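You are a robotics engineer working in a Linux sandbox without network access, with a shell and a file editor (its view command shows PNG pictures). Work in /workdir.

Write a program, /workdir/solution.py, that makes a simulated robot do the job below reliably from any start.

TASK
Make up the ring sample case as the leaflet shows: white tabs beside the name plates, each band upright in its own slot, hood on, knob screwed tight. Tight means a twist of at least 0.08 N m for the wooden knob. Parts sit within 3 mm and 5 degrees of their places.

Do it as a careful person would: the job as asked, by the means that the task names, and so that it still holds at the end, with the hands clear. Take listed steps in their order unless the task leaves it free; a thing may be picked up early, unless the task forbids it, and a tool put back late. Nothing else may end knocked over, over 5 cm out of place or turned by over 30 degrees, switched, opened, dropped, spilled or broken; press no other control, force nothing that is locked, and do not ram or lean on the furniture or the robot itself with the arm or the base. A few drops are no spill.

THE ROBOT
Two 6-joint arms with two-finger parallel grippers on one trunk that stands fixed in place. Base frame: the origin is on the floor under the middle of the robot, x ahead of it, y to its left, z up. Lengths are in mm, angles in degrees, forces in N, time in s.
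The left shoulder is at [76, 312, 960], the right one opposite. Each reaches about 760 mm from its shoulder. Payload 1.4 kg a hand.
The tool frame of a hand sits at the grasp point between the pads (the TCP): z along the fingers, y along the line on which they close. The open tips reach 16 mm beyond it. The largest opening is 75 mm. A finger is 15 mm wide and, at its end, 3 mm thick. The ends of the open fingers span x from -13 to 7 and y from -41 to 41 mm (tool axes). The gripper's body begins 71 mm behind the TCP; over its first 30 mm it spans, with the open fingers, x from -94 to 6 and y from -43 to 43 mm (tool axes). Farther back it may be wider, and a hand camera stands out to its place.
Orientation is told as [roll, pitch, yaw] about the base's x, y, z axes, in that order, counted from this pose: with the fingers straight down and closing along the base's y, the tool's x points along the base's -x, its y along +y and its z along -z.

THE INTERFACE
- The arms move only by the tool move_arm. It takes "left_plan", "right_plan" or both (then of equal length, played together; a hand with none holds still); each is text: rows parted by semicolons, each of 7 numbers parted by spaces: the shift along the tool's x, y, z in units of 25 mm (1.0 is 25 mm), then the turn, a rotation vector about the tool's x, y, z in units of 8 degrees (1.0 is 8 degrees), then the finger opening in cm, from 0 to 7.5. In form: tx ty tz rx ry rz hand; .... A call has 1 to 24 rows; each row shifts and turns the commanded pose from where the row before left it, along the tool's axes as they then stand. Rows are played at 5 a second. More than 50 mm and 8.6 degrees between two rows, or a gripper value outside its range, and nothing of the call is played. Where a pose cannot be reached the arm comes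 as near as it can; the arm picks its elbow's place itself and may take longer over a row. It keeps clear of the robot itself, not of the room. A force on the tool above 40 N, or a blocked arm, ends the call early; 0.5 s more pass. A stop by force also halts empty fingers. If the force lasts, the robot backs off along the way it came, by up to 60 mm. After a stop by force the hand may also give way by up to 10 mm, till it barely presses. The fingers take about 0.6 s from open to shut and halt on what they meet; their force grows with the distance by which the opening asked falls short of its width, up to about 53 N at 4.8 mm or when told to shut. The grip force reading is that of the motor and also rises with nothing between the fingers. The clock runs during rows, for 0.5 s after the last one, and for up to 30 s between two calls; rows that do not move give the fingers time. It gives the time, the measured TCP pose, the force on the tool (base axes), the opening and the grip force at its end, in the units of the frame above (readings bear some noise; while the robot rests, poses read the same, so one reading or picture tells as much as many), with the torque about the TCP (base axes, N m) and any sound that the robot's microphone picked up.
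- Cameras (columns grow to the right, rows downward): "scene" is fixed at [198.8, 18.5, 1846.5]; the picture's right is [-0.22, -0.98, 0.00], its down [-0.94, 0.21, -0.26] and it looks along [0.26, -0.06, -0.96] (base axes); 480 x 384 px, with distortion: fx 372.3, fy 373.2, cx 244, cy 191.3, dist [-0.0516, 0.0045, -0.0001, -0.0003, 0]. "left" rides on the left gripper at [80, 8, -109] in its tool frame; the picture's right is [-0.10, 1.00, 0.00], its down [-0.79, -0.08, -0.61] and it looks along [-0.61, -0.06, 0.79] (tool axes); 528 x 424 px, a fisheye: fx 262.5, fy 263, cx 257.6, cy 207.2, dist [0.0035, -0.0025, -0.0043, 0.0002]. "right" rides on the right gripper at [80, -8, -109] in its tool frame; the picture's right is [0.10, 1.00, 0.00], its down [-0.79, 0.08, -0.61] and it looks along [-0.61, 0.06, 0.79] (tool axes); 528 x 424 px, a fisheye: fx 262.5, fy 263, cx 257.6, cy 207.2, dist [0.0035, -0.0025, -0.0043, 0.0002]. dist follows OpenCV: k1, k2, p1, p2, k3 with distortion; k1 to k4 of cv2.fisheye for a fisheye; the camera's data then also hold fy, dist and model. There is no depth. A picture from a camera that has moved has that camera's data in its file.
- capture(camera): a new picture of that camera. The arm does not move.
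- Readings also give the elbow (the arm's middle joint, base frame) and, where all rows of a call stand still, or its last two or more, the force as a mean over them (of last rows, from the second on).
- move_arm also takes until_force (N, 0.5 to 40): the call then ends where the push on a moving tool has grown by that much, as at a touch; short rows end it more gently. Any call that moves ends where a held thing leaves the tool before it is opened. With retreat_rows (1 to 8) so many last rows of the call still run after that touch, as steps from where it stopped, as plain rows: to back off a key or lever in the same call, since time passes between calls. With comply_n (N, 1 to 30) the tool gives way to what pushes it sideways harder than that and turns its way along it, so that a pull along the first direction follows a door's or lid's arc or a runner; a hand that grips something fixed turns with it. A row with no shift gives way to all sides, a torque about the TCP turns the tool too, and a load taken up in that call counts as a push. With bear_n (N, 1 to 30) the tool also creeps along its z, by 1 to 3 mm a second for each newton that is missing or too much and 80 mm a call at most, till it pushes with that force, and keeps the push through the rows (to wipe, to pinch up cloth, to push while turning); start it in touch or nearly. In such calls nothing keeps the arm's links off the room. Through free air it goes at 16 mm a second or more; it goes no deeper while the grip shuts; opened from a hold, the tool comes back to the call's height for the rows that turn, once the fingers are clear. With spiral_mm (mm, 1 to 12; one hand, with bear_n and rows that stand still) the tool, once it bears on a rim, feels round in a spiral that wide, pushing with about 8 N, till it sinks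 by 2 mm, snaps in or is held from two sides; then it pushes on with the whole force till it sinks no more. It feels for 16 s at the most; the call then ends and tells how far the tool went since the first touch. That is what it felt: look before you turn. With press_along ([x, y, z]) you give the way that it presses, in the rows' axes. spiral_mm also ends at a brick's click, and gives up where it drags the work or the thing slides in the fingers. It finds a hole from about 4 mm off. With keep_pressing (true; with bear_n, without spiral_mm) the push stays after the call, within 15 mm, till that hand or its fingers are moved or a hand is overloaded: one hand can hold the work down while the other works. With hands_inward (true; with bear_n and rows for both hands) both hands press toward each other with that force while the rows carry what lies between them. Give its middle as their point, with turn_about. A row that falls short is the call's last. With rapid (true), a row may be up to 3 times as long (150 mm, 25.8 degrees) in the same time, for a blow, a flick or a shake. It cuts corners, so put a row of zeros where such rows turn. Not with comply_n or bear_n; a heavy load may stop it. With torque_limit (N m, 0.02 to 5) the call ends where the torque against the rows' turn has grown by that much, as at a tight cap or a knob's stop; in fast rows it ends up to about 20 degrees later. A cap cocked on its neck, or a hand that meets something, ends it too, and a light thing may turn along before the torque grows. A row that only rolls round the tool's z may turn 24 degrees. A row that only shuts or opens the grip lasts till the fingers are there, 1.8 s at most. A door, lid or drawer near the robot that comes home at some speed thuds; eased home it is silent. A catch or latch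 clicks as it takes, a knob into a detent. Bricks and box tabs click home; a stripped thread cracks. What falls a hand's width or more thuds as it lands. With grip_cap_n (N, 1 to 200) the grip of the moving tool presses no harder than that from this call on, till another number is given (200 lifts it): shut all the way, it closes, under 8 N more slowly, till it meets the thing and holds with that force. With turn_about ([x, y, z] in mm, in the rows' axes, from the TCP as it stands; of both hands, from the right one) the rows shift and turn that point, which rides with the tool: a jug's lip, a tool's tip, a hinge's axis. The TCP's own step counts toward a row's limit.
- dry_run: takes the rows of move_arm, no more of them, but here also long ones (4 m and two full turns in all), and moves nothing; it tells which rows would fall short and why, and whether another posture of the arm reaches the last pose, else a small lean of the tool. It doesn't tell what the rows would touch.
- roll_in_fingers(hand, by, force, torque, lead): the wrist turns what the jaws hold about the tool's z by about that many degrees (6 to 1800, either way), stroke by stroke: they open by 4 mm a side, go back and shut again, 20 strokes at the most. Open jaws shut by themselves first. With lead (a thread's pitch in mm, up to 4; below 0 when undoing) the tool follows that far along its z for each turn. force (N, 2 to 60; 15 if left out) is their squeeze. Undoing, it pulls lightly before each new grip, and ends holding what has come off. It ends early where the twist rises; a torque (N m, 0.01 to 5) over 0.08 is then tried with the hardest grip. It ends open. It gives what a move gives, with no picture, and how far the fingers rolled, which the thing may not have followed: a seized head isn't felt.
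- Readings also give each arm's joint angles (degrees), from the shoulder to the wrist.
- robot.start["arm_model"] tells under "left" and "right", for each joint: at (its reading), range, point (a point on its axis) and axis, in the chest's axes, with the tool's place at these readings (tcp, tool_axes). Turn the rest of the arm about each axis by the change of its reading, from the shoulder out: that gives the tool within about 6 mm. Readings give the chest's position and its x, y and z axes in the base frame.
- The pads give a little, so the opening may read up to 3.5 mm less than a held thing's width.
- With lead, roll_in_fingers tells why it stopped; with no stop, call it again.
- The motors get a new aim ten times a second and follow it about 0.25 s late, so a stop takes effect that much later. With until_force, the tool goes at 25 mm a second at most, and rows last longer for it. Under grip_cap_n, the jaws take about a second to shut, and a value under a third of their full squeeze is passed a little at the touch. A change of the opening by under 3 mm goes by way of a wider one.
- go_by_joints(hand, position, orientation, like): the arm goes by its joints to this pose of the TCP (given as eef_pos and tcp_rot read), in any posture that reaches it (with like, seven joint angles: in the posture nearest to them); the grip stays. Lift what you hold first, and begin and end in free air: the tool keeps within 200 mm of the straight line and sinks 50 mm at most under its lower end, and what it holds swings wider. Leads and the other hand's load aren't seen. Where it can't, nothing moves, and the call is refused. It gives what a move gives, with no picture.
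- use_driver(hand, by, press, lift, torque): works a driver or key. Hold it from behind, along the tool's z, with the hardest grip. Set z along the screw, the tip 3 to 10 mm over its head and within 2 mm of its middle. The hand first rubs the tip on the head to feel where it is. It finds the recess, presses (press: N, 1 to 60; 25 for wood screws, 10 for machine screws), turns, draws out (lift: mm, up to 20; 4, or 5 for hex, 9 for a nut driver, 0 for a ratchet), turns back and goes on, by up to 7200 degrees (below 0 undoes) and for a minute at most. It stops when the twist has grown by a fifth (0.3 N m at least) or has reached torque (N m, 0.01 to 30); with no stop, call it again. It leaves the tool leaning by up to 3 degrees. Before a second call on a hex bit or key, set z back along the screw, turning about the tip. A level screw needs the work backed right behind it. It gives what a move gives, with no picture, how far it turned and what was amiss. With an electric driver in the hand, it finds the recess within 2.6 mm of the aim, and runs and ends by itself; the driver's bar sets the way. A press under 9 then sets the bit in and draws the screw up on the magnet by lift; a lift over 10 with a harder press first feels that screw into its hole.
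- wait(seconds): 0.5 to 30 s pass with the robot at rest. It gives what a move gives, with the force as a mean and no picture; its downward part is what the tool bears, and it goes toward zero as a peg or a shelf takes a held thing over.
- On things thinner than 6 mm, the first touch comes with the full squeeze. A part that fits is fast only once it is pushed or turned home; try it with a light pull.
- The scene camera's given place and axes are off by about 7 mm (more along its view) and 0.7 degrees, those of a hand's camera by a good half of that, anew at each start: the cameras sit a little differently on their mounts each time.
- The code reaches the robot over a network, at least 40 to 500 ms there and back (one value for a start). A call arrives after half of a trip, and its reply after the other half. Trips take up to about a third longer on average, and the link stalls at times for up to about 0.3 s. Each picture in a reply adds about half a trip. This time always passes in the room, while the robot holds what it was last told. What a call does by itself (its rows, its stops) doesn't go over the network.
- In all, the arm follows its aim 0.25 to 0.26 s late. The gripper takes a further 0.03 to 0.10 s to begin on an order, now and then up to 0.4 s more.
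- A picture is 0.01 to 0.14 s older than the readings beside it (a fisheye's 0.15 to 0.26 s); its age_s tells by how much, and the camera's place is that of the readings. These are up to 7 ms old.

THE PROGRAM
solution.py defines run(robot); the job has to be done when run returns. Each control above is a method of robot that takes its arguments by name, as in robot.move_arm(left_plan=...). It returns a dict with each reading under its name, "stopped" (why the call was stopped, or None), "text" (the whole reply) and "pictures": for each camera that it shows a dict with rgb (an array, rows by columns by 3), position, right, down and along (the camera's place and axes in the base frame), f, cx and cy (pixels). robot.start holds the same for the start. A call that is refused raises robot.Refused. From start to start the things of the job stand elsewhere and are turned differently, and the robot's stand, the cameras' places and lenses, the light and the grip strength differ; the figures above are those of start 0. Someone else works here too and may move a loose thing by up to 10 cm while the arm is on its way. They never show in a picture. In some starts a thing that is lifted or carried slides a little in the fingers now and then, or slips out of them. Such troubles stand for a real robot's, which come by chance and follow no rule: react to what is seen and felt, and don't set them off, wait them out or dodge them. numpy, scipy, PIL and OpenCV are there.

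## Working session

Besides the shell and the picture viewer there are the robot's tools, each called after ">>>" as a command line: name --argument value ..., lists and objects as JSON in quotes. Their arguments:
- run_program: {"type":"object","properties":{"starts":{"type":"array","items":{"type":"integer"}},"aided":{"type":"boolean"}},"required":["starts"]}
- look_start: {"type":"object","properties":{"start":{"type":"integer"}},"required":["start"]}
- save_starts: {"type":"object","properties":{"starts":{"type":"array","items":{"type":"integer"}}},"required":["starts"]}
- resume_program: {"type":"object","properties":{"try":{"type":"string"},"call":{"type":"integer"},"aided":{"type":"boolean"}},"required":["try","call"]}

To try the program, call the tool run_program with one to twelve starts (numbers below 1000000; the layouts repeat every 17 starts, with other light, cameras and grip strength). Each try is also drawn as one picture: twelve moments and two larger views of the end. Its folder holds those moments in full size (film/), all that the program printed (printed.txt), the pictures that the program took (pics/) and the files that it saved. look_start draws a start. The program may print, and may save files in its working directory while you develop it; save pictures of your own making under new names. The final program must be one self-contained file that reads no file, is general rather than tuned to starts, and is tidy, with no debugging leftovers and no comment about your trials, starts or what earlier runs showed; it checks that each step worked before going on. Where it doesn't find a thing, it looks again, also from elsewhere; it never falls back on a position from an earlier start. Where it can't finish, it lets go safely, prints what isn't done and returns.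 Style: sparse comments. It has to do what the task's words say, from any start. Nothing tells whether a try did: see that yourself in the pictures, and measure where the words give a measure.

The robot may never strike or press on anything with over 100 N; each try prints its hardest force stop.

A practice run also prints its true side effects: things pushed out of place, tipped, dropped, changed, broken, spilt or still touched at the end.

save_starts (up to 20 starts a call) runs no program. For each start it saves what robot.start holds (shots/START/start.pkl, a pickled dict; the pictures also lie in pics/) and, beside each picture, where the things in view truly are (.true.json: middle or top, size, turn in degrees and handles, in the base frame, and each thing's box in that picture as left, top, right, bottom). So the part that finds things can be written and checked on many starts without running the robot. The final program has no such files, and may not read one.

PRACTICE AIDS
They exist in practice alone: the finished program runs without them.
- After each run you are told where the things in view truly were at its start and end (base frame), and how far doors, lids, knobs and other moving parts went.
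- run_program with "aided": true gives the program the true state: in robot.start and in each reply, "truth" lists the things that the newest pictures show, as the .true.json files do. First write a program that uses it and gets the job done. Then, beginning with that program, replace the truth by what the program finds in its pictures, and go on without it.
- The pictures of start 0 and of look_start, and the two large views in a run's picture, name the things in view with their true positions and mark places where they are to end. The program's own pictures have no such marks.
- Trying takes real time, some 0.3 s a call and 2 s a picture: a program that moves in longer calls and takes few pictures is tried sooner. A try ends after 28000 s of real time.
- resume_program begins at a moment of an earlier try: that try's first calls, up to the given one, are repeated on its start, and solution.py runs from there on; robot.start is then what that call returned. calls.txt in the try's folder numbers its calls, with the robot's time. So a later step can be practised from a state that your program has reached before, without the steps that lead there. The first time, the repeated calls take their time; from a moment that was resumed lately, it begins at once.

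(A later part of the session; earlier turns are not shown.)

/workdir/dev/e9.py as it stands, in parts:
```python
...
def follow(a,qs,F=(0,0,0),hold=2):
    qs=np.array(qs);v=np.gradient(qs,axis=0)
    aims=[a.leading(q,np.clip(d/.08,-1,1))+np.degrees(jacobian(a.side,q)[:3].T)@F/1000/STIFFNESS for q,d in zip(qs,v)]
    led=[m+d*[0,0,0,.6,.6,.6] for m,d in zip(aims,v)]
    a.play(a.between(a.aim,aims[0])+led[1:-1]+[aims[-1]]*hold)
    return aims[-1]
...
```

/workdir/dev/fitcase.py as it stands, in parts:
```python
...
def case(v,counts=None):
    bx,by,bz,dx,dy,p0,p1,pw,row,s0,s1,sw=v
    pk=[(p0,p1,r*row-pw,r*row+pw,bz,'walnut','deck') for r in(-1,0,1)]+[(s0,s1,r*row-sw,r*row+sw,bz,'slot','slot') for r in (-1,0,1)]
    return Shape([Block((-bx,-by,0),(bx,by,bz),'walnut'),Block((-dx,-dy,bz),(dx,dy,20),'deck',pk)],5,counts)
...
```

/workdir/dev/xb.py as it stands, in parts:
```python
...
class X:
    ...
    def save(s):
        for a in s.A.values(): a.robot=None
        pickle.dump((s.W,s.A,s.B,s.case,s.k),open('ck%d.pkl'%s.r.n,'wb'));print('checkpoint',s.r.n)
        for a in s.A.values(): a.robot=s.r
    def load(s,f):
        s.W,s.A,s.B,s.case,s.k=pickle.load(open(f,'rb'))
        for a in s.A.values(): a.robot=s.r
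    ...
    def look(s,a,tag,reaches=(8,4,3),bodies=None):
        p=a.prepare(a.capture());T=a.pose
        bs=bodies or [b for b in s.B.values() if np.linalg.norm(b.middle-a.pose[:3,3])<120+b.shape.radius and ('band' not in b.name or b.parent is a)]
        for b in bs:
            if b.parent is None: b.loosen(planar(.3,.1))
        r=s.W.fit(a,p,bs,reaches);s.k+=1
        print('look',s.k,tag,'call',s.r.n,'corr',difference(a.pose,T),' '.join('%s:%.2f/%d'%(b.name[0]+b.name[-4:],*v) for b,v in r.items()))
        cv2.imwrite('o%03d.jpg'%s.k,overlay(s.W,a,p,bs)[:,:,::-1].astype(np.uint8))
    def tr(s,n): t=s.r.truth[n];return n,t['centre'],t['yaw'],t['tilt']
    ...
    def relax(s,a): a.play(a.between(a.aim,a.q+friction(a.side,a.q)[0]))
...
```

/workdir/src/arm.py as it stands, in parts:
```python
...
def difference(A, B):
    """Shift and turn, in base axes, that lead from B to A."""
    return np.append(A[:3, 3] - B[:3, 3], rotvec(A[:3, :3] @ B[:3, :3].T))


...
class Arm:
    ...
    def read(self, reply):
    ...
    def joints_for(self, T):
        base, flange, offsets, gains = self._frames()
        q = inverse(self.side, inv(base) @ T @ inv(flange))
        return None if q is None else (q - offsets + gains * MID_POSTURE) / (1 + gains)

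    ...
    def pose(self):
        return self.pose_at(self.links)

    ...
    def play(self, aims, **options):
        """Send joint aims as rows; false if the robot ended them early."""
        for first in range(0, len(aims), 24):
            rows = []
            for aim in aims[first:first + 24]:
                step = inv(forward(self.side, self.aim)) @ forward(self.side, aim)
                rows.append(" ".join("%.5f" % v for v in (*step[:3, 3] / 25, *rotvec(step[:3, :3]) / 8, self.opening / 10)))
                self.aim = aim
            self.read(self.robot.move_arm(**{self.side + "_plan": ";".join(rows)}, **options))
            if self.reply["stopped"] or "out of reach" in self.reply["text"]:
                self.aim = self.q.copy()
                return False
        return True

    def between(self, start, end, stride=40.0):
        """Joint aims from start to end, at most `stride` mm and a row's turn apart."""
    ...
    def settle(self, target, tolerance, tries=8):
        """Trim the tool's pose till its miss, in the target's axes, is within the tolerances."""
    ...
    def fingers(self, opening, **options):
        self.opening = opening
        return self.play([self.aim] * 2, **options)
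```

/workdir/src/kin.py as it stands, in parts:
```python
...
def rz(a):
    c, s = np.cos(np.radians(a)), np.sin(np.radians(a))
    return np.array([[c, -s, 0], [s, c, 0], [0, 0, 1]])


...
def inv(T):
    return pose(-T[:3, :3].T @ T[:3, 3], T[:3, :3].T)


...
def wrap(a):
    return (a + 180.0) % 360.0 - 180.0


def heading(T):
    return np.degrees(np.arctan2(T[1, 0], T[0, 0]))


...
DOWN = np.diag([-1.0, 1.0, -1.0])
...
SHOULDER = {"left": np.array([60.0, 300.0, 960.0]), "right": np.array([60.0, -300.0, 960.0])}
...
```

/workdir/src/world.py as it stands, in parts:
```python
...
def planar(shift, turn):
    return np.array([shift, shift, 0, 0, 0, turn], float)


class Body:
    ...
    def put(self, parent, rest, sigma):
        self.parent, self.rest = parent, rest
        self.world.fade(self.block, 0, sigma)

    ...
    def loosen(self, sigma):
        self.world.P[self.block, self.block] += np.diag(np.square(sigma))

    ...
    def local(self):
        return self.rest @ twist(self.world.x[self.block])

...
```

```bash
cd /workdir && cat dev/xb.py dev/e9.py dev/mk.sh dev/lib.py dev/data.py
```

```text
import pickle,contextlib,time
np.set_printoptions(precision=2,suppress=True,linewidth=200)
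SH={'wooden case base':CASE,'black drying rack':RACK,'slotted strip':STRIP,'clear hood':HOOD,'wooden knob':KNOB,**{c+' velvet bar':bar_shape(c) for c in VELVET.values()},**{c+' gold name plate':plate_shape(c) for c in VELVET},**{f'{z} {c} gold band':band_shape(c,w) for c in VELVET for z,w in BAND_WIDTH.items()}}
def tpose(t): return pose([*t['centre'][:2],t['centre'][2] if 'band' in t['name'] else 746 if 'plate' in t['name'] else 740],rz(t['yaw']))
def overlay(W,a,p,bodies,sc=2):
    im=np.clip(cv2.resize(p.rgb,None,fx=sc,fy=sc,interpolation=cv2.INTER_CUBIC),0,255);cam=a.camera;S=W.scene(cam)
    for b in bodies:
        for so in b.shape.solids:
            T=inv(cam)@b.pose;m=Matches(p,so,T,S,3);r,w,P,J=m.residuals(T,1.2)
            for x,ww in zip(p.project(P),w/m.trust): cv2.circle(im,(int((x[0]+.5)*sc),int((x[1]+.5)*sc)),1,(0,255,255) if ww>.3 else (255,0,0),-1)
    return im
class Spy:
    def __init__(s,r): s.r=r;s.start=r.start;s.n=0;s.truth={t['name']:t for t in r.start.get('truth') or []};s.Refused=r.Refused
    def __getattr__(s,k):
        def f(**kw):
            o=getattr(s.r,k)(**kw);s.n+=1
            s.truth.update({t['name']:t for t in o.get('truth') or []})
            ex=[l for l in o['text'].split('\n') if not l.startswith(('left_','right_','chest','time','left joints','right joints'))]
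            if k!='capture' and (ex or o['stopped']): print('   #',s.n,k,o['stopped'],ex)
            return o
        return f
class X:
    def __init__(s,robot):
        s.r=Spy(robot);s.W=World();s.A={h:Arm(s.r,s.W,h) for h in SHOULDER};s.k=0
        import json
        LAY=json.loads(LAYOUTS);c=s.r.truth['wooden case base']['centre']
        L=min(LAY.values(),key=lambda l:np.linalg.norm(np.subtract(l['wooden case base']['centre'],c)));L.update(s.r.truth)
        s.B=B={n:Body(s.W,n,SH[n]) for n in SH if n in L}
        for n,b in B.items():
            par=B.get('black drying rack') if 'band' in n else B.get('slotted strip') if 'plate' in n else None
            b.put(par,(inv(par.pose) if par else np.eye(4))@tpose(L[n]),planar(.5,.5))
        s.case=B['wooden case base']
    def save(s):
        for a in s.A.values(): a.robot=None
        pickle.dump((s.W,s.A,s.B,s.case,s.k),open('ck%d.pkl'%s.r.n,'wb'));print('checkpoint',s.r.n)
        for a in s.A.values(): a.robot=s.r
    def load(s,f):
        s.W,s.A,s.B,s.case,s.k=pickle.load(open(f,'rb'))
        for a in s.A.values(): a.robot=s.r
    def park(s,h): s.A[h].drive(np.array([45 if h=='left' else -45,0,100,75,0,0.]))
    def calib(s,h):
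        a=s.A[h];sg=1 if h=='left' else -1;P=[]
        for p,y,g in (([310,sg*330,980],0,75),([310,sg*230,980],0,50),([290,sg*80,980],-sg*15,75)):
            a.opening=g;a.drive(inverse(h,pose(p,from_rpy([0,-10,y]))));P.append((a.capture(),a.q,a.lag))
        a.mount=find_mount(h,[p[0] for p in P])
        for p,a.q,a.lag in P:
            s.W.fade(a.slack,0,SLACK);s.W.fit(a,a.prepare(p),[b for b in s.B.values() if 'band' not in b.name],(20,12,6,3))
    def look(s,a,tag,reaches=(8,4,3),bodies=None):
        p=a.prepare(a.capture());T=a.pose
        bs=bodies or [b for b in s.B.values() if np.linalg.norm(b.middle-a.pose[:3,3])<120+b.shape.radius and ('band' not in b.name or b.parent is a)]
        for b in bs:
            if b.parent is None: b.loosen(planar(.3,.1))
        r=s.W.fit(a,p,bs,reaches);s.k+=1
        print('look',s.k,tag,'call',s.r.n,'corr',difference(a.pose,T),' '.join('%s:%.2f/%d'%(b.name[0]+b.name[-4:],*v) for b,v in r.items()))
        cv2.imwrite('o%03d.jpg'%s.k,overlay(s.W,a,p,bs)[:,:,::-1].astype(np.uint8))
    def tr(s,n): t=s.r.truth[n];return n,t['centre'],t['yaw'],t['tilt']
    def grasp(s,a,poses,point,depth):
        best=None
        for f in (0,180):
            for pi in range(-50,41,5):
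                G=pose(point,rz(f)@ry(pi)@DOWN)@pose([0,0,-depth]);c=abs(pi);pick=[]
                for Ts in poses:
                    o=[]
                    for i,T in enumerate(Ts):
                        q=a.joints_for(T@G)
                        if q is not None and (q>Q_MIN+5).all() and (q<Q_MAX-5).all() and q[2]>35: o.append((abs(q[5])*.02+max(0,60-q[2])*.3,i))
                    c+=min(o)[0] if o else 1e9;pick.append(min(o)[1] if o else 0)
                if best is None or c<best[0]: best=c,G,pick
        print('grasp cost',best[0]);return best[1:]
    def go(s,a,*Ts,**kw): return a.drive(*[a.joints_for(T) for T in Ts],**kw)
    def settle(s,a,T,tol):
        n=s.r.n;m=difference(T,a.pose);ok=a.settle(T,tol);print('settle',ok,s.r.n-n,m,'->',difference(T,a.pose))
    def press(s,a,T,F,hold=3,n=3):
        q=a.joints_for(T);mid,band=friction(a.side,a.q);J=jacobian(a.side,a.q)
        lead=np.degrees(J[:3].T)@F/1000/STIFFNESS;d=q-a.links
        sense=np.clip(d/.25,-1,1);aim=a.leading(q,sense)+lead;st=a.leading(a.links,sense)
        a.play(a.between(a.aim,st)+[st+(aim-st)*k/n for k in range(1,n+1)]+[aim]*hold)
        print('press',F,'miss',difference(T,a.pose),'F',a.reply[a.side+'_contact_force'],'gap',a.gap)
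    def relax(s,a): a.play(a.between(a.aim,a.q+friction(a.side,a.q)[0]))
def run(robot):
    import sys,types
    m=sys.modules[World.__module__]=types.ModuleType('m');m.__dict__.update(globals())
    with contextlib.redirect_stdout(open('out.txt','w',buffering=1)):
        try: main(X(robot))
        except Exception:
            import traceback;print(traceback.format_exc())
def transfer(x,a,name,point,depth,width,parent,seats,rim,cap,turns):
    b=x.B[name];print('=====',name)
    G,pick=x.grasp(a,[[b.pose@pose(R=rz(t)) for t in turns],[parent.pose@S for S in seats]],point,depth);seat=seats[pick[1]]
    b.put(None,b.pose@pose(R=rz(turns[pick[0]])),planar(1,.5))
    a.opening=width+24
    x.go(a,shifted(b.pose@G,[0,0,70]),shifted(b.pose@G,[0,0,30]));x.look(a,'hover')
    x.settle(a,shifted(b.pose@G,[0,0,20]),[2,2,4,1,1,1])
    x.go(a,shifted(b.pose@G,[0,0,2]),stride=8);x.look(a,'down')
    x.settle(a,b.pose@G,[.7,.5,.7,1,.7,1]);x.look(a,'down2')
    T=a.pose;a.fingers(0,grip_cap_n=cap);print('grip',a.gap,a.reply[a.side+'_finger_force'],difference(a.pose,T))
    D=inv(a.pose)@b.pose@G;rest=pose(D[:3,3]*[1,0,1],D[:3,:3])@inv(G)
    b.put(a,rest,[2,2,1,2,2,2])
    x.go(a,shifted(a.pose,[0,0,20]),shifted(a.pose,[0,0,80]),stride=12);x.look(a,'lifted');print(x.W.x[b.block],a.gap,x.tr(name),a.reply[a.side+'_contact_force'])
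    tool=lambda h:parent.pose@shifted(seat,[0,0,h])@inv(b.local)
    x.go(a,shifted(tool(0),[0,0,820-(parent.pose@seat)[2,3]]));x.go(a,tool(rim+14),stride=15);b.loosen([.5]*6);x.look(a,'over');print(x.W.x[b.block])
    x.go(a,tool(rim+4),stride=5);x.settle(a,tool(rim+3),[1,1,1,.5,.5,.5]);b.loosen([.3]*6);x.look(a,'near');print(x.W.x[b.block])
    x.settle(a,tool(rim+2),[.35,.25,.8,.5,.5,.3]);x.look(a,'near2')
    def rel(): D=inv(parent.pose@seat)@b.pose;print('  rel',D[:3,3],rotvec(D[:3,:3]),x.tr(name),b.middle);return D
    rel()
    x.press(a,tool(rim-3),[0,0,-1.5]);b.loosen([.3]*6);x.look(a,'touch');D=rel()
    if 'knob' in name: x.save();return screw(x,a)
    if D[2,3]>rim-2:
        x.relax(a)
        a.play([a.aim]*2,bear_n=6,spiral_mm=3,press_along=(a.pose[:3,:3].T@-UP).tolist());x.look(a,'spiral');rel();print(a.reply[a.side+'_contact_force']);a.aim=a.q.copy()
    else:
        x.press(a,tool(-1),[0,0,-2]);b.loosen([.3]*6);x.look(a,'home');rel();x.relax(a)
    a.fingers(width+16);b.put(parent,seat,[.5,.5,.1,.1,.1,.5])
    T=shifted(a.pose,[0,0,60]);x.go(a,shifted(a.pose,[0,0,20]),T,stride=12);print('up miss',difference(T,a.pose))
    x.look(a,'after');rel();print(x.tr('wooden case base'))
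def main(x):
    x.park('left');x.calib('right');a=x.A['right']
    transfer(x,a,'clear hood',[0,0,47],17.5,6,x.case,[pose([0,0,12],rz(t)) for t in (0,180)],8,200,[0])
    transfer(x,a,'wooden knob',[0,0,16],7,26,x.B['clear hood'],[pose([0,0,47],rz(t)) for t in range(0,360,20)],10,20,list(range(0,360,20)))

def follow(a,qs,F=(0,0,0),hold=2):
    qs=np.array(qs);v=np.gradient(qs,axis=0)
    aims=[a.leading(q,np.clip(d/.08,-1,1))+np.degrees(jacobian(a.side,q)[:3].T)@F/1000/STIFFNESS for q,d in zip(qs,v)]
    led=[m+d*[0,0,0,.6,.6,.6] for m,d in zip(aims,v)]
    a.play(a.between(a.aim,aims[0])+led[1:-1]+[aims[-1]]*hold)
    return aims[-1]
def screw(x,a):
    b=x.B['wooden knob'];H=x.B['clear hood'];z=a.pose[2,3]
    def tool(yaw,dz=0): return pose([*H.pose[:2,3],z+dz],rz(yaw)@DOWN)
    yaw=heading(a.pose@pose(R=DOWN));mid=np.degrees(np.arctan2(*(H.pose[:3,3]-SHOULDER[a.side])[1::-1]))
    for k in range(7):
        while yaw>mid-90:
            ys=yaw-4*np.arange(min(13,int((yaw-mid+98)/4)+1));qs=[a.joints_for(tool(y)) for y in ys];yaw=ys[-1]
            follow(a,qs,[0,0,-1],4)
            print('turn',round(yaw),'lag',a.links-qs[-1],'miss',difference(a.pose,tool(yaw)),'F',a.reply[a.side+'_contact_force'],a.reply[a.side+'_moment'][2],a.gap,a.reply[a.side+'_finger_force'])
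            z=a.pose[2,3]
        x.relax(a);a.fingers(60)
        b.put(H,pose([0,0,(inv(H.pose)@b.pose)[2,3]]),[.5,.5,3,0,0,0]);x.case.loosen(planar(2,3));x.look(a,'open',(16,8,4,3));print('knob',b.local[:3,3],x.case.pose[:2,3],heading(x.case.pose),x.tr('wooden case base'),x.tr('wooden knob'))
        x.save()
        z=b.pose[2,3]+23
        ys=np.linspace(yaw,mid+98,30);yaw=ys[-1];follow(a,[a.joints_for(tool(y,4)) for y in ys]);x.look(a,'back')
        x.settle(a,tool(yaw),[.5,.5,1,.7,.7,2]);a.fingers(0,grip_cap_n=8)
cd /workdir; (for f in kin cam grip shapes parts world arm find; do cat src/$f.py; done; echo; echo "LAYOUTS='''$(cat dev/layouts.json)'''"; cat dev/xb.py dev/$1.py) > solution.py
import os
from data import *
for _f in open('/workdir/dev/order').read().split():
    _p=f'/workdir/src/{_f}.py'
    if os.path.exists(_p): exec(compile(open(_p).read(),_p,'exec'))
import pickle,glob,json,numpy as np,cv2
np.set_printoptions(precision=2,suppress=True,linewidth=200)
LAY={int(k):v for k,v in json.load(open('/workdir/dev/layouts.json')).items()}
def runlog(s,pat='00[56]'):
    return pickle.load(open(glob.glob(f'/workdir/runs/{pat}_start{s}/log.pkl')[0],'rb'))
def pics(s,tag,pat='00[56]'): return [e for e in runlog(s,pat) if e['kind']=='pic' and (tag is None or e['tag']==tag)]
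def sheet(ims,cols,out='/workdir/dev/a.png',sc=1):
    H=max(i.shape[0] for i in ims);W=max(i.shape[1] for i in ims)
    ims=[np.pad(i if i.ndim==3 else np.dstack([i]*3),((0,H-i.shape[0]),(0,W-i.shape[1]),(0,0))) for i in ims]
    while len(ims)%cols: ims.append(ims[0]*0)
    m=np.vstack([np.hstack(ims[i:i+cols]) for i in range(0,len(ims),cols)]).astype(np.uint8)
    if sc!=1: m=cv2.resize(m,None,fx=sc,fy=sc,interpolation=cv2.INTER_AREA if sc<1 else cv2.INTER_CUBIC)
    cv2.imwrite(out,m[:,:,::-1])
```

```bash
cd /workdir && cat runs/012_start31/out.txt | tail -50; cat runs/012_start31/calls.txt | tail -12 | cut -c1-200; cat dev/off.py dev/mm.py dev/feas.py
```

```text
grip 25.0 16.1 [-0.04  0.24 -0.05 -0.01 -0.01  0.02]
look 14 lifted call 60 corr [ 0.11 -0.45  0.98  0.1   0.14 -0.14] wbase:0.33/419 chood:0.73/150 wknob:0.48/24 ylate:0.32/38
[ 0.34  0.07  0.88 -0.76 -1.72  0.03] 25.0 ('wooden knob', [468.0, -140.0, 752.0], -146.0, 0) [2.9, 1.0, 0.0]
look 15 over call 63 corr [ 0.74  0.46  0.43  0.17 -0.05 -0.04] wbase:0.43/397 chood:0.57/121 wknob:0.50/22
[ 0.58  0.05  2.18 -0.6  -3.24  0.04]
settle True 0 [ 0.75 -0.69 -0.44  0.07 -0.03  0.08] -> [ 0.75 -0.69 -0.44  0.07 -0.03  0.08]
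look 16 near call 65 corr [ 0.13  0.29  0.17  0.08 -0.1   0.02] wbase:0.42/396 chood:0.58/141 wknob:0.42/20 b bar:0.56/127
[ 0.67 -0.07  2.37 -0.53 -3.55  0.05]
settle True 8 [ 0.79 -1.18 -1.71  0.27  0.19  0.08] -> [ 0.1   0.07 -0.43  0.53  0.17 -0.22]
look 17 near2 call 74 corr [-0.01 -0.07 -0.61  0.01  0.05 -0.02] wbase:0.42/376 chood:0.63/139 wknob:0.46/23 b bar:0.54/124
  rel [ 0.53 -0.12 11.93] [ 0.02 -0.89  0.17] ('wooden knob', [468.0, -140.0, 752.0], -146.0, 0) [401.45  -3.42 823.45]
press [0, 0, -1.5] miss [ 0.94  0.11 -2.22  0.37 -0.08  0.01] F [4.5, 6.7, 1.8] gap 25.0
look 18 touch call 76 corr [ 0.39 -0.17  0.61 -0.03 -0.07  0.01] wbase:0.36/370 chood:0.56/139 wknob:0.46/25 b bar:0.50/123
  rel [ 0.46 -0.25  9.81] [-0.14 -0.64  0.02] ('wooden knob', [468.0, -140.0, 752.0], -146.0, 0) [400.96  -3.5  821.37]
checkpoint 76
turn 52 lag [-0.01 -0.14  0.24 -0.25  0.35  0.24] miss [-0.39  0.78 -0.13  0.35  0.13  0.23] F [-7.8, -5.8, 0.5] 0.05 25.0 15.9
turn 4 lag [ 0.16  0.01 -0.03 -0.33  0.08  0.37] miss [ 0.23  1.8  -0.17  0.27 -0.23  0.54] F [6.1, 5.4, 0.1] 0.07 25.0 16.0
turn -44 lag [ 0.12 -0.17  0.4  -0.64  0.07  0.04] miss [ 0.03  1.37 -0.37  0.29 -0.3   0.16] F [6.9, 5.5, -0.7] 0.1 25.0 15.8
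turn -56 lag [ 0.2   0.25 -0.44  0.04 -0.    0.56] miss [-0.01  1.87 -0.08  0.08 -0.12  0.76] F [6.2, 4.1, -0.7] 0.06 25.0 15.8
look 19 open call 83 corr [ 0.36  0.01  0.85  0.06 -0.29 -0.04] wbase:0.39/349 chood:0.40/95 wknob:0.44/38 b bar:0.66/46
knob [ 0.25  0.51 55.78] [401.19  -1.4 ] -179.69713700225063 ('wooden case base', [401.0, -3.0, 750.0], -180.0, 0) ('wooden knob', [468.0, -140.0, 752.0], -146.0, 0)
checkpoint 83
Traceback (most recent call last):
  File "solution.py", line 986, in run
    try: main(X(robot))
         ~~~~^^^^^^^^^^
  File "solution.py", line 1021, in main
    transfer(x,a,'wooden knob',[0,0,16],7,26,x.B['clear hood'],[pose([0,0,47],rz(t)) for t in range(0,360,20)],10,20,list(range(0,360,20)))
    ~~~~~~~~^^^^^^^^^^^^^^^^^^^^^^^^^^^^^^^^^^^^^^^^^^^^^^^^^^^^^^^^^^^^^^^^^^^^^^^^^^^^^^^^^^^^^^^^^^^^^^^^^^^^^^^^^^^^^^^^^^^^^^^^^^^^^^^
  File "solution.py", line 1009, in transfer
    if 'knob' in name: x.save();return screw(x,a)
                                       ~~~~~^^^^^
  File "solution.py", line 1043, in screw
    ys=np.linspace(yaw,mid+98,30);yaw=ys[-1];follow(a,[a.joints_for(tool(y,4)) for y in ys]);x.look(a,'back')
                                             ~~~~~~^^^^^^^^^^^^^^^^^^^^^^^^^^^^^^^^^^^^^^^^^
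  File "solution.py", line 1027, in follow
    a.play(a.between(a.aim,aims[0])+led[1:-1]+[aims[-1]]*hold)
    ~~~~~~^^^^^^^^^^^^^^^^^^^^^^^^^^^^^^^^^^^^^^^^^^^^^^^^^^^^
  File "solution.py", line 774, in play
    self.read(self.robot.move_arm(**{self.side + "_plan": ";".join(rows)}, **options))
              ~~~~~~~~~~~~~~~~~~~^^^^^^^^^^^^^^^^^^^^^^^^^^^^^^^^^^^^^^^^^^^^^^^^^^^^
  File "solution.py", line 918, in f
    o=getattr(s.r,k)(**kw);s.n+=1
Refused: row 2 steps farther than a row can; nothing moved

72 103.1 s move_arm
73 104.3 s move_arm
74 104.4 s capture
75 106.7 s move_arm
76 106.8 s capture
77 110.9 s move_arm
78 114.8 s move_arm
79 118.6 s move_arm
80 120.7 s move_arm
81 121.4 s move_arm
82 122.6 s move_arm
83 122.7 s capture
from lib import *
import time
MO=pickle.load(open('mounts.pkl','rb'))
class FakeArm(Arm):
    def read(s,r): s.q=np.zeros(6)
class FR: start=None
SH={'wooden case base':CASE,'black drying rack':RACK,'slotted strip':STRIP,'clear hood':HOOD,'wooden knob':KNOB,**{c+' velvet bar':bar_shape(c) for c in VELVET.values()},**{c+' gold name plate':plate_shape(c) for c in VELVET},**{f'{z} {c} gold band':band_shape(c,w) for c in VELVET for z,w in BAND_WIDTH.items()}}
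def tpose(t): return pose([*t['centre'][:2],t['centre'][2] if 'band' in t['name'] else 746 if 'plate' in t['name'] else 740],rz(t['yaw']))
def setup(s):
    W=World();A={h:FakeArm(FR,W,h) for h in SHOULDER}
    for h in A: A[h].mount=MO[h,s]
    L=dict(LAY[s%17])
    for e in pics(s,None):
        for t in e['truth'] or []: L.setdefault(t['name'],t)
    B={n:Body(W,n,SH[n]) for n in SH if n in L}
    for n,b in B.items():
        par=B.get('black drying rack') if 'band' in n else B.get('slotted strip') if 'plate' in n else None
        b.put(par,(inv(par.pose) if par else np.eye(4))@tpose(L[n]),planar(.4,.4))
    return W,A,B
def getpic(A,e):
    a=A[e['h']];a.q=e['q'];a.world.fade(a.slack,0,SLACK*3);p=Picture(e['pic']);p.gap=e['gap'];return a,a.prepare(p)
def overlay(W,a,p,bodies,sc=2):
    im=np.clip(cv2.resize(p.rgb,None,fx=sc,fy=sc,interpolation=cv2.INTER_CUBIC),0,255);cam=a.camera;S=W.scene(cam)
    for b in bodies:
        for so in b.shape.solids:
            T=inv(cam)@b.pose;m=Matches(p,so,T,S,3);r,w,P,J=m.residuals(T,1.2)
            for x,ww in zip(p.project(P),w/m.trust): cv2.circle(im,(int((x[0]+.5)*sc),int((x[1]+.5)*sc)),1,(0,255,255) if ww>.3 else (255,0,0),-1)
    return im
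import sys,cv2,numpy as np,os
# usage: mm.py out cols scale [crop=x0,y0,x1,y1] [rot] files
out=sys.argv[1];cols=int(sys.argv[2]);sc=float(sys.argv[3]);fs=sys.argv[4:]
crop=None;rot=False
while fs[0].startswith('crop=') or fs[0]=='rot':
    if fs[0]=='rot': rot=True
    else: crop=[int(v) for v in fs[0][5:].split(',')]
    fs=fs[1:]
ims=[]
for f in fs:
    im=cv2.imread(f)
    if crop: im=im[crop[1]:crop[3],crop[0]:crop[2]]
    if rot: im=im[::-1,::-1]
    im=cv2.resize(im,None,fx=sc,fy=sc,interpolation=cv2.INTER_CUBIC if sc>=1 else cv2.INTER_AREA)
    cv2.putText(im,os.path.basename(f)[:-4],(5,15),0,0.5,(0,255,255),1)
    ims.append(im)
H=max(i.shape[0] for i in ims);W=max(i.shape[1] for i in ims)
ims=[np.pad(i,((0,H-i.shape[0]),(0,W-i.shape[1]),(0,0))) for i in ims]
while len(ims)%cols: ims.append(ims[0]*0)
cv2.imwrite(out,np.vstack([np.hstack(ims[i:i+cols]) for i in range(0,len(ims),cols)]))
from fitcase import *
def ok(h,T,emin=24):
    for dz in (0,30):
        q=inverse(h,shifted(T,[0,0,dz]))
        if q is None or (q<Q_MIN+2).any() or (q>Q_MAX-2).any() or q[2]<emin: return False
    return True
def G(flip,pitch,side=0): return pose(R=rz(flip)@rx(side)@ry(pitch)@DOWN)@pose([0,0,-10])
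def P(t,z): return pose([*t['centre'][:2],z],rz(t['yaw']))
def best(A,B,sym=(0,),sides=(0,)):
    for pm in range(0,61,5):
      for p in {-pm,pm}:
        if p>45: continue
        for h in('left','right'):
            for f in (0,180):
                for s in sym:
                  if any(ok(h,A@G(f,p,sd)) for sd in sides) and any(ok(h,B@pose(R=rz(s))@G(f,p,sd)) for sd in sides): return '%s%d'%(h[0],p)
    def one(A): return ''.join(h[0] for h in ('left','right') if any(ok(h,A@G(f,p)) for f in (0,180) for p in range(-60,46,5)))
    return '[%s>%s]'%(one(A),one(B))
for s in range(17):
    L=LAY[s];C=P(L['wooden case base'],740);out=[]
    for c,y in(('green',47.5),('red',0),('blue',-47.5)): out.append(best(P(L[c+' velvet bar'],754),C@pose([19.3,y,26])))
    out.append('|')
    for c,y in(('white',47.5),('yellow',0),('rose',-47.5)): out.append(best(P(L[c+' gold name plate'],766),C@pose([-65.5,y,32])))
    out.append('|')
    for c,y in(('rose',-47.5),('yellow',0),('white',47.5)):
        for w,x in(('narrow',-40),('medium',0),('wide',40)): out.append(best(P(L[f'{w} {c} gold band'],762),C@pose([19.3+x,y,40],rz(90)),(0,180)) if f'{w} {c} gold band' in L else '?')
    print(s,C[:2,3],round(heading(C)),' '.join(out),[round(np.linalg.norm((C[:3,3]-SHOULDER[h])[:2])) for h in SHOULDER],'knob',[round(np.linalg.norm((L['wooden knob']['centre']-SHOULDER[h])[:2])) for h in SHOULDER] if 'wooden knob' in L else None)
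```

View /workdir/start0/pics/000_scene.png

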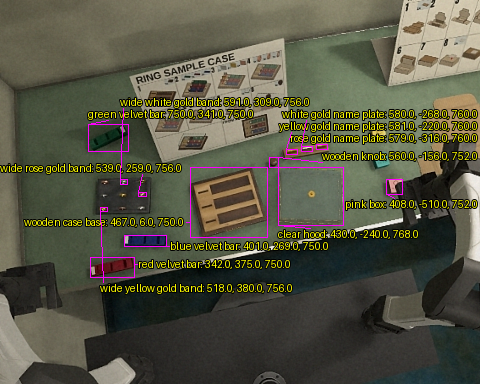

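```bash
cd /workdir && python - <<'E'
s=open('src/arm.py').read()
s=s.replace('''        """Send joint aims as rows; false if the robot ended them early."""
''','''        """Send joint aims as rows; false if the robot ended them early."""
        aims = [aim for a, b in zip([self.aim] + aims, aims) for aim in self.between(a, b, 49)]
''')
open('src/arm.py','w').write(s)
s=open('dev/e9.py').read()
i=s.index('def follow')
body=s[i:s.index('def screw')]
open('dev/e10.py','w').write(body+'''
def main(x):
    x.load('/workdir/runs/012_start31/ck83.pkl');a=x.A['right']
    b=x.B['wooden knob'];H=x.B['clear hood'];z=a.pose[2,3]
    def tool(yaw,dz=0): return pose([*H.pose[:2,3],z+dz],rz(yaw)@DOWN)
    yaw=heading(a.pose@pose(R=DOWN));mid=np.degrees(np.arctan2(*(H.pose[:3,3]-SHOULDER[a.side])[1::-1]))
    for k in range(7):
        z=b.pose[2,3]+23
        ys=np.linspace(yaw,mid+98,30);yaw=ys[-1];follow(a,[a.joints_for(tool(y,4)) for y in ys]);x.look(a,'back')
        x.settle(a,tool(yaw),[.5,.5,1,.7,.7,2]);a.fingers(0,grip_cap_n=8);x.save()
        while yaw>mid-90:
            ys=yaw-4*np.arange(min(13,int((yaw-mid+98)/4)+1));qs=[a.joints_for(tool(y)) for y in ys];yaw=ys[-1]
            follow(a,qs,[0,0,-1],4)
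            print('turn',round(yaw),'lag',a.links-qs[-1],'miss',difference(a.pose,tool(yaw)),'F',a.reply[a.side+'_contact_force'],a.reply[a.side+'_moment'][2],a.gap,a.reply[a.side+'_finger_force'])
            z=a.pose[2,3]
        x.relax(a);a.fingers(60)
        b.put(H,pose([0,0,(inv(H.pose)@b.pose)[2,3]]),[.5,.5,3,0,0,0]);x.case.loosen(planar(2,3));x.look(a,'open',(16,8,4,3));print('knob',b.local[:3,3],x.case.pose[:2,3],heading(x.case.pose),x.tr('wooden case base'),x.tr('wooden knob'))
        x.save()
        if abs(wrap(x.tr('wooden case base')[2]+180))>15: break
''')
E
sh dev/mk.sh e10
```

```text
(no output)
```

>>> resume_program --try "012_start31" --call 83 --aided true

```text
start 31: the program ran to its end; ended at 155 s after 14 calls; force stops 0; side effects: none; picture: runs/013_start31/film.png
truly, at the start (base frame, mm): wooden case base middle [401.0, -3.0, 750.0], turned -180.0 degrees; blue velvet bar middle [258.0, 62.0, 750.0], turned 88.0 degrees; rose gold name plate middle [480.0, -310.0, 760.0], turned -86.0 degrees; narrow rose gold band middle [415.0, 236.0, 756.0], turned -92.0 degrees; medium rose gold band middle [501.0, 290.0, 756.0], turned -92.0 degrees; wide rose gold band middle [455.0, 176.0, 756.0], turned -92.0 degrees; red velvet bar middle [249.0, 348.0, 750.0], turned -176.0 degrees; yellow gold name plate middle [472.0, -215.0, 760.0], turned -86.0 degrees; medium yellow gold band middle [457.0, 234.0, 756.0], turned -92.0 degrees; wide yellow gold band middle [417.0, 294.0, 756.0], turned -92.0 degrees; green velvet bar middle [317.0, 241.0, 750.0], turned -90.0 degrees; white gold name plate middle [476.0, -262.0, 760.0], turned -86.0 degrees; medium white gold band middle [413.0, 178.0, 756.0], turned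 -92.0 degrees; wide white gold band middle [499.0, 232.0, 756.0], turned -92.0 degrees; clear hood middle [293.0, -314.0, 768.0], turned -75.0 degrees; wooden knob middle [468.0, -140.0, 752.0], turned -146.0 degrees
truly, at the end (base frame, mm): wooden case base middle [401.0, -3.0, 750.0], turned -180.0 degrees; blue velvet bar middle [258.0, 62.0, 750.0], turned 88.0 degrees; rose gold name plate middle [480.0, -310.0, 760.0], turned -86.0 degrees; narrow rose gold band middle [415.0, 236.0, 756.0], turned -92.0 degrees; wide rose gold band middle [455.0, 176.0, 756.0], turned -92.0 degrees; red velvet bar middle [249.0, 348.0, 750.0], turned -176.0 degrees; yellow gold name plate middle [472.0, -215.0, 760.0], turned -86.0 degrees; narrow yellow gold band middle [497.0, 174.0, 756.0], turned -92.0 degrees; medium yellow gold band middle [457.0, 234.0, 756.0], turned -92.0 degrees; wide yellow gold band middle [417.0, 294.0, 756.0], turned -92.0 degrees; green velvet bar middle [317.0, 241.0, 750.0], turned -90.0 degrees; white gold name plate middle [476.0, -262.0, 760.0], turned -86.0 degrees; medium white gold band middle [413.0, 178.0, 756.0], turned -92.0 degrees; wide white gold band middle [499.0, 232.0, 756.0], turned -92.0 degrees; clear hood middle [402.0, -2.0, 780.0], turned 0.0 degrees; wooden knob middle [402.0, -2.0, 817.0], turned -48.0 degrees
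```

```bash
cd /workdir && cat runs/013_start31/out.txt | cut -c1-260; ls runs/013_start31
```

```text
look 20 back call 3 corr [-0.94  0.77 -0.28  0.1  -0.01 -0.1 ] wbase:0.45/361 chood:0.57/99 wknob:0.51/41 b bar:0.10/44
settle True 3 [ 0.54  0.74 -3.15 -0.13 -0.07  0.54] -> [ 0.32 -0.19 -0.15 -0.47 -0.    0.11]
checkpoint 7
turn 91 lag [ 0.09 -0.14  0.14 -0.13  0.2   0.15] miss [-0.64  0.86  0.49  0.22  0.06  0.27] F [-7.3, -6.6, 0.4] 0.06 25.0 10.4
turn 43 lag [ 0.07 -0.09  0.13 -0.16  0.24  0.24] miss [-0.49  0.95  0.08  0.26  0.07  0.31] F [-6.0, -3.8, 1.1] 0.07 25.0 11.1
turn -5 lag [ 0.05 -0.04  0.14 -0.31  0.07  0.41] miss [ 0.11  0.59 -0.34  0.18 -0.12  0.46] F [6.0, 5.7, 1.1] 0.07 25.0 10.8
turn -53 lag [-0.05 -0.11  0.33 -0.42  0.1   0.22] miss [ 0.15 -0.04 -0.45  0.2  -0.11  0.17] F [5.4, 4.1, 0.4] 0.09 25.0 10.9
look 21 open call 14 corr [ 0.3   0.25  0.53  0.08 -0.25 -0.01] wbase:0.35/351 chood:0.45/95 wknob:0.49/41 b bar:0.60/32
Traceback (most recent call last):
  File "solution.py", line 987, in run
    try: main(X(robot))
         ~~~~^^^^^^^^^^
  File "solution.py", line 1012, in main
    b.put(H,pose([0,0,(inv(H.pose)@b.pose)[2,3]]),[.5,.5,3,0,0,0]);x.case.loosen(planar(2,3));x.look(a,'open',(16,8,4,3));print('knob',b.local[:3,3],x.case.pose[:2,3],heading(x.case.pose),x.tr('wooden case base'),x.tr('wooden knob'))
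                                                                                                                                                                                                                     ~~~~^^^^^^^^^^^^^^^
  File "solution.py", line 959, in tr
    def tr(s,n): t=s.r.truth[n];return n,t['centre'],t['yaw'],t['tilt']
                   ~~~~~~~~~^^^
KeyError: 'wooden knob'

calls.txt
ck7.pkl
film
film.png
o020.jpg
o021.jpg
out.txt
pics
printed.txt
solution.py
```

```bash
cd /workdir && sed -i "s/    def tr(s,n): t=s.r.truth\[n\];return n,t\['centre'\],t\['yaw'\],t\['tilt'\]/    def tr(s,n): t=s.r.truth.get(n,{});return n,t.get('centre'),t.get('yaw'),t.get('tilt')/" dev/xb.py && sh dev/mk.sh e10
```

```text
(no output)
```

>>> resume_program --try "012_start31" --call 83 --aided true

```text
start 31: the program ran to its end; ended at 361 s after 106 calls; force stops 0; side effects: none; picture: runs/014_start31/film.png
truly, at the start (base frame, mm): wooden case base middle [401.0, -3.0, 750.0], turned -180.0 degrees; blue velvet bar middle [258.0, 62.0, 750.0], turned 88.0 degrees; rose gold name plate middle [480.0, -310.0, 760.0], turned -86.0 degrees; narrow rose gold band middle [415.0, 236.0, 756.0], turned -92.0 degrees; medium rose gold band middle [501.0, 290.0, 756.0], turned -92.0 degrees; wide rose gold band middle [455.0, 176.0, 756.0], turned -92.0 degrees; red velvet bar middle [249.0, 348.0, 750.0], turned -176.0 degrees; yellow gold name plate middle [472.0, -215.0, 760.0], turned -86.0 degrees; medium yellow gold band middle [457.0, 234.0, 756.0], turned -92.0 degrees; wide yellow gold band middle [417.0, 294.0, 756.0], turned -92.0 degrees; green velvet bar middle [317.0, 241.0, 750.0], turned -90.0 degrees; white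 gold name plate middle [476.0, -262.0, 760.0], turned -86.0 degrees; medium white gold band middle [413.0, 178.0, 756.0], turned -92.0 degrees; wide white gold band middle [499.0, 232.0, 756.0], turned -92.0 degrees; clear hood middle [293.0, -314.0, 768.0], turned -75.0 degrees; wooden knob middle [468.0, -140.0, 752.0], turned -146.0 degrees
truly, at the end (base frame, mm): wooden case base middle [401.0, -3.0, 750.0], turned -180.0 degrees; blue velvet bar middle [258.0, 62.0, 750.0], turned 88.0 degrees; rose gold name plate middle [480.0, -310.0, 760.0], turned -86.0 degrees; narrow rose gold band middle [415.0, 236.0, 756.0], turned -92.0 degrees; medium rose gold band middle [501.0, 290.0, 756.0], turned -92.0 degrees; wide rose gold band middle [455.0, 176.0, 756.0], turned -92.0 degrees; red velvet bar middle [249.0, 348.0, 750.0], turned -176.0 degrees; yellow gold name plate middle [472.0, -215.0, 760.0], turned -86.0 degrees; narrow yellow gold band middle [497.0, 174.0, 756.0], turned -92.0 degrees; medium yellow gold band middle [457.0, 234.0, 756.0], turned -92.0 degrees; wide yellow gold band middle [417.0, 294.0, 756.0], turned -92.0 degrees; green velvet bar middle [317.0, 241.0, 750.0], turned -90.0 degrees; white gold name plate middle [476.0, -262.0, 760.0], turned -86.0 degrees; narrow white gold band middle [459.0, 292.0, 756.0], turned -92.0 degrees; medium white gold band middle [413.0, 178.0, 756.0], turned -92.0 degrees; wide white gold band middle [499.0, 232.0, 756.0], turned -92.0 degrees
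```

```bash
cd /workdir && cat runs/014_start31/out.txt | cut -c1-220
```

```text
look 20 back call 3 corr [-0.94  0.9  -0.03  0.16  0.02 -0.11] wbase:0.43/361 chood:0.61/98 wknob:0.52/41 b bar:0.06/44
settle True 2 [ 0.39  0.86 -3.34 -0.19 -0.1   0.87] -> [ 0.31  0.34  0.93 -0.37 -0.15  0.05]
checkpoint 6
turn 91 lag [ 0.06  0.    0.36 -0.24  0.06  0.05] miss [-1.   -0.31 -1.56 -0.08  0.15  0.16] F [-7.2, -7.4, 1.4] 0.05 25.3 7.6
turn 43 lag [ 0.06 -0.17  0.32 -0.16 -0.03  0.09] miss [-0.57 -0.05  0.05 -0.02 -0.01  0.16] F [-8.2, -6.9, 0.2] 0.09 25.3 7.1
turn -5 lag [-0.01 -0.28  0.55 -0.37  0.08  0.14] miss [-0.5  -0.32 -0.11  0.12 -0.03  0.13] F [7.1, 5.9, 0.6] 0.04 25.3 7.3
turn -53 lag [ 0.01 -0.09  0.26 -0.17 -0.04  0.21] miss [-0.53 -0.45 -0.45 -0.03 -0.02  0.22] F [5.4, 4.0, 0.3] 0.04 25.3 6.9
look 21 open call 13 corr [ 0.09  0.11  0.14  0.01 -0.19 -0.  ] wbase:0.33/350 chood:0.49/93 wknob:0.42/39 b bar:0.58/30
knob [ 0.04  0.35 55.46] [400.8   -1.72] -179.70345473747705 ('wooden case base', [401.0, -3.0, 750.0], -180.0, 0) ('wooden knob', None, None, None)
checkpoint 13
look 22 back call 16 corr [-0.91  0.32 -0.25 -0.06  0.11 -0.01] wbase:0.44/359 chood:0.72/96 wknob:0.53/41 b bar:0.09/44
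settle True 2 [ 0.62  1.43 -2.84 -0.03 -0.12  0.79] -> [ 0.11  0.53  0.69 -0.07 -0.08  0.34]
checkpoint 19
turn 91 lag [ 0.11  0.19 -0.03  0.31 -0.11  0.04] miss [-1.37 -0.87 -1.06 -0.43  0.22  0.16] F [-6.5, -6.3, 0.3] 0.07 25.1 10.4
turn 43 lag [ 0.17 -0.26  0.51 -0.11 -0.18  0.23] miss [-1.45 -0.35  0.04 -0.24 -0.    0.4 ] F [-9.8, -6.8, 0.3] 0.05 25.1 10.0
turn -5 lag [ 0.13 -0.17  0.36 -0.25  0.05  0.11] miss [-1.04  0.65 -0.22  0.07 -0.02  0.25] F [6.7, 5.9, 1.4] 0.06 25.0 9.3
turn -53 lag [ 0.15 -0.3   0.56 -0.61  0.12  0.22] miss [-0.98  1.22 -0.03  0.29 -0.22  0.38] F [4.4, 3.6, -0.5] 0.06 25.0 8.4
look 23 open call 26 corr [ 0.63 -0.26  0.27  0.03 -0.18 -0.06] wbase:0.35/353 chood:0.45/94 wknob:0.49/41 b bar:0.61/32
knob [ 0.08  0.42 54.66] [400.89  -1.52] -179.6942431166025 ('wooden case base', [401.0, -3.0, 750.0], -180.0, 0) ('wooden knob', None, None, None)
checkpoint 26
look 24 back call 29 corr [-0.38  0.5  -0.29  0.03  0.04 -0.05] wbase:0.45/361 chood:0.62/95 wknob:0.52/41 b bar:0.09/43
settle True 3 [-0.42  0.92 -2.81 -0.1  -0.22  0.79] -> [-0.35 -0.17 -1.   -0.28 -0.33 -0.36]
checkpoint 33
turn 91 lag [ 0.05 -0.56  0.93 -0.64 -0.05  0.06] miss [-0.64 -0.42  0.46  0.12 -0.23  0.13] F [-6.9, -5.5, 1.4] 0.06 25.3 5.9
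turn 43 lag [ 0.06 -0.17  0.4  -0.22 -0.03  0.18] miss [-0.58 -0.16 -0.3  -0.03 -0.01  0.25] F [-8.5, -6.4, 0.6] 0.06 25.3 5.9
turn -5 lag [ 0.09 -0.29  0.58 -0.47  0.07  0.25] miss [-0.78  0.4  -0.25  0.16 -0.1   0.35] F [3.2, 3.8, -1.6] 0.09 25.3 6.1
turn -53 lag [ 0.14 -0.15  0.39 -0.47  0.1   0.2 ] miss [-0.85  1.1  -0.42  0.21 -0.13  0.34] F [6.5, 5.0, 0.6] 0.07 25.3 6.5
look 25 open call 40 corr [ 0.63 -0.42  0.63  0.05 -0.22 -0.04] wbase:0.36/353 chood:0.47/93 wknob:0.47/40 b bar:0.60/32
knob [ 0.15  0.48 54.06] [400.73  -1.54] -179.69671504373989 ('wooden case base', [401.0, -3.0, 750.0], -180.0, 0) ('wooden knob', None, None, None)
checkpoint 40
look 26 back call 43 corr [-0.54  0.49 -0.32  0.06  0.02 -0.02] wbase:0.45/359 chood:0.67/94 wknob:0.60/41 b bar:0.06/39
settle True 4 [-1.05  0.78 -1.71 -0.23 -0.16  0.78] -> [ 0.41  0.28  0.84 -0.32 -0.41 -0.63]
checkpoint 48
turn 91 lag [ 0.04  0.19 -0.23  0.17  0.23  0.  ] miss [-0.7   0.53 -0.51  0.05  0.27  0.06] F [-7.7, -6.7, 0.9] 0.1 25.0 10.4
turn 43 lag [ 0.05 -0.19  0.33 -0.28  0.05 -0.06] miss [-0.36  0.47  0.09  0.12 -0.07  0.  ] F [-8.4, -6.8, 1.4] 0.07 25.0 9.7
turn -5 lag [-0.02 -0.38  0.76 -0.69  0.15  0.11] miss [-0.12  0.19 -0.25  0.31 -0.16  0.09] F [4.0, 3.8, -1.0] 0.09 25.0 9.6
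turn -53 lag [-0.03 -0.12  0.29 -0.3   0.08 -0.19] miss [ 0.11  0.07 -0.24  0.14 -0.06 -0.22] F [6.4, 4.2, 1.2] 0.08 25.0 9.7
look 27 open call 55 corr [-0.2   0.13  0.13 -0.04 -0.1   0.03] wbase:0.36/350 chood:0.49/93 wknob:0.51/42 b bar:0.59/34
knob [ 0.08  0.4  53.5 ] [400.85  -1.92] -179.7847078146017 ('wooden case base', [401.0, -3.0, 750.0], -180.0, 0) ('wooden knob', None, None, None)
checkpoint 55
look 28 back call 58 corr [-0.12  0.85  0.05  0.08  0.   -0.02] wbase:0.44/359 chood:0.70/93 wknob:0.52/42 b bar:0.06/39
settle True 2 [-1.7   0.93 -2.41 -0.12 -0.2   0.99] -> [ 0.02 -0.18  0.58 -0.52 -0.46  0.39]
checkpoint 61
turn 91 lag [ 0.05 -0.13  0.39 -0.38  0.04  0.28] miss [-0.38  0.24 -0.67  0.08 -0.05  0.35] F [-6.4, -6.1, 1.4] 0.07 25.1 11.4
turn 43 lag [ 0.07  0.06 -0.04  0.01  0.18  0.12] miss [-0.7   0.73 -0.3   0.11  0.15  0.19] F [-7.7, -6.5, 1.1] 0.08 25.1 10.9
turn -5 lag [ 0.01  0.1  -0.17  0.08  0.26  0.03] miss [-0.31  0.84  0.11  0.21  0.16  0.05] F [6.9, 5.4, 0.4] 0.09 25.0 11.1
turn -53 lag [-0.04  0.07  0.01 -0.14  0.17 -0.05] miss [ 0.26  0.4  -0.43  0.18  0.05 -0.09] F [6.1, 4.5, 0.7] 0.08 25.0 11.1
look 29 open call 68 corr [ 0.31 -0.32  0.26 -0.01 -0.09 -0.03] wbase:0.36/352 chood:0.51/91 wknob:0.52/42 b bar:0.59/34
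knob [ 0.11  0.39 53.09] [400.61  -1.75] -179.72335128308032 ('wooden case base', [401.0, -3.0, 750.0], -180.0, 0) ('wooden knob', None, None, None)
checkpoint 68
look 30 back call 71 corr [-0.18  0.13 -0.05 -0.01  0.06 -0.  ] wbase:0.44/357 chood:0.72/92 wknob:0.59/42 b bar:0.06/37
settle True 8 [-0.89  1.42 -1.44 -0.1  -0.25  0.99] -> [ 0.05  0.12  0.75 -0.48 -0.68 -0.28]
checkpoint 80
turn 91 lag [-0.    0.05  0.02 -0.08  0.26  0.04] miss [-0.37  0.59 -0.6   0.18  0.15  0.04] F [-7.0, -5.7, 1.6] 0.07 25.0 9.8
turn 43 lag [ 0.02  0.27 -0.51  0.27  0.18  0.06] miss [0.01 0.87 0.01 0.11 0.14 0.08] F [-6.3, -4.1, 2.8] 0.06 25.0 10.2
turn -5 lag [-0.04  0.28 -0.46  0.28  0.25  0.08] miss [ 0.15  0.54 -0.09  0.15  0.22  0.04] F [6.4, 6.1, 0.9] 0.06 25.0 10.2
turn -53 lag [-0.06  0.27 -0.33  0.19  0.07 -0.01] miss [ 0.49  0.04 -0.61 -0.02  0.15 -0.07] F [6.3, 4.9, 1.0] 0.09 25.0 10.1
look 31 open call 87 corr [-0.18  0.27  0.34 -0.02 -0.1   0.02] wbase:0.39/349 chood:0.50/90 wknob:0.52/42 b bar:0.60/32
knob [ 0.1   0.42 52.5 ] [400.86  -2.01] -179.81886533802194 ('wooden case base', [401.0, -3.0, 750.0], -180.0, 0) ('wooden knob', None, None, None)
checkpoint 87
look 32 back call 90 corr [-0.22  0.03 -0.37 -0.04  0.07 -0.06] wbase:0.44/357 chood:0.77/92 wknob:0.51/42 b bar:0.10/35
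settle True 8 [-1.84  1.25 -1.08 -0.02 -0.29  1.05] -> [ 0.13 -0.14  0.28 -0.58 -0.65 -0.01]
checkpoint 99
turn 91 lag [ 0.04  0.16 -0.3   0.04  0.38  0.07] miss [-0.29  1.65 -0.19  0.33  0.18  0.13] F [-6.6, -6.6, 1.7] 0.05 25.3 8.0
turn 43 lag [ 0.08  0.31 -0.58  0.2   0.1   0.05] miss [ 0.23  1.4  -0.09  0.11  0.01  0.13] F [-6.7, -5.9, 1.4] 0.06 25.3 7.4
turn -5 lag [ 0.02  0.14 -0.23 -0.12  0.11  0.13] miss [ 0.74  1.05 -0.2   0.21 -0.1   0.16] F [6.8, 4.7, 1.1] 0.04 25.3 7.4
turn -53 lag [ 0.11  0.11 -0.07 -0.2   0.08 -0.02] miss [ 0.08  1.44 -0.52  0.15 -0.08  0.09] F [6.2, 3.8, 0.7] 0.05 25.3 6.7
look 33 open call 106 corr [ 0.37 -0.25  0.45  0.05 -0.14 -0.03] wbase:0.39/351 chood:0.46/90 wknob:0.52/42 b bar:0.58/32
knob [ 0.34  0.61 51.97] [400.95  -1.44] -179.75830414882176 ('wooden case base', [401.0, -3.0, 750.0], -180.0, 0) ('wooden knob', None, None, None)
checkpoint 106
```

```bash
cd /workdir && head -3 runs/014_start31/calls.txt; tail -3 runs/014_start31/calls.txt; sed -i "s#012_start31/ck83#014_start31/ck106#; s/range(7)/range(10)/" dev/e10.py; sh dev/mk.sh e10; python dev/mm.py dev/a.png 2 0.8 runs/014_start31/o032.jpg runs/014_start31/o033.jpg
```

```text
1 2.8 s move_arm
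2 5.6 s move_arm
3 5.7 s capture
187 359.8 s move_arm
188 361.0 s move_arm
189 361.1 s capture
```

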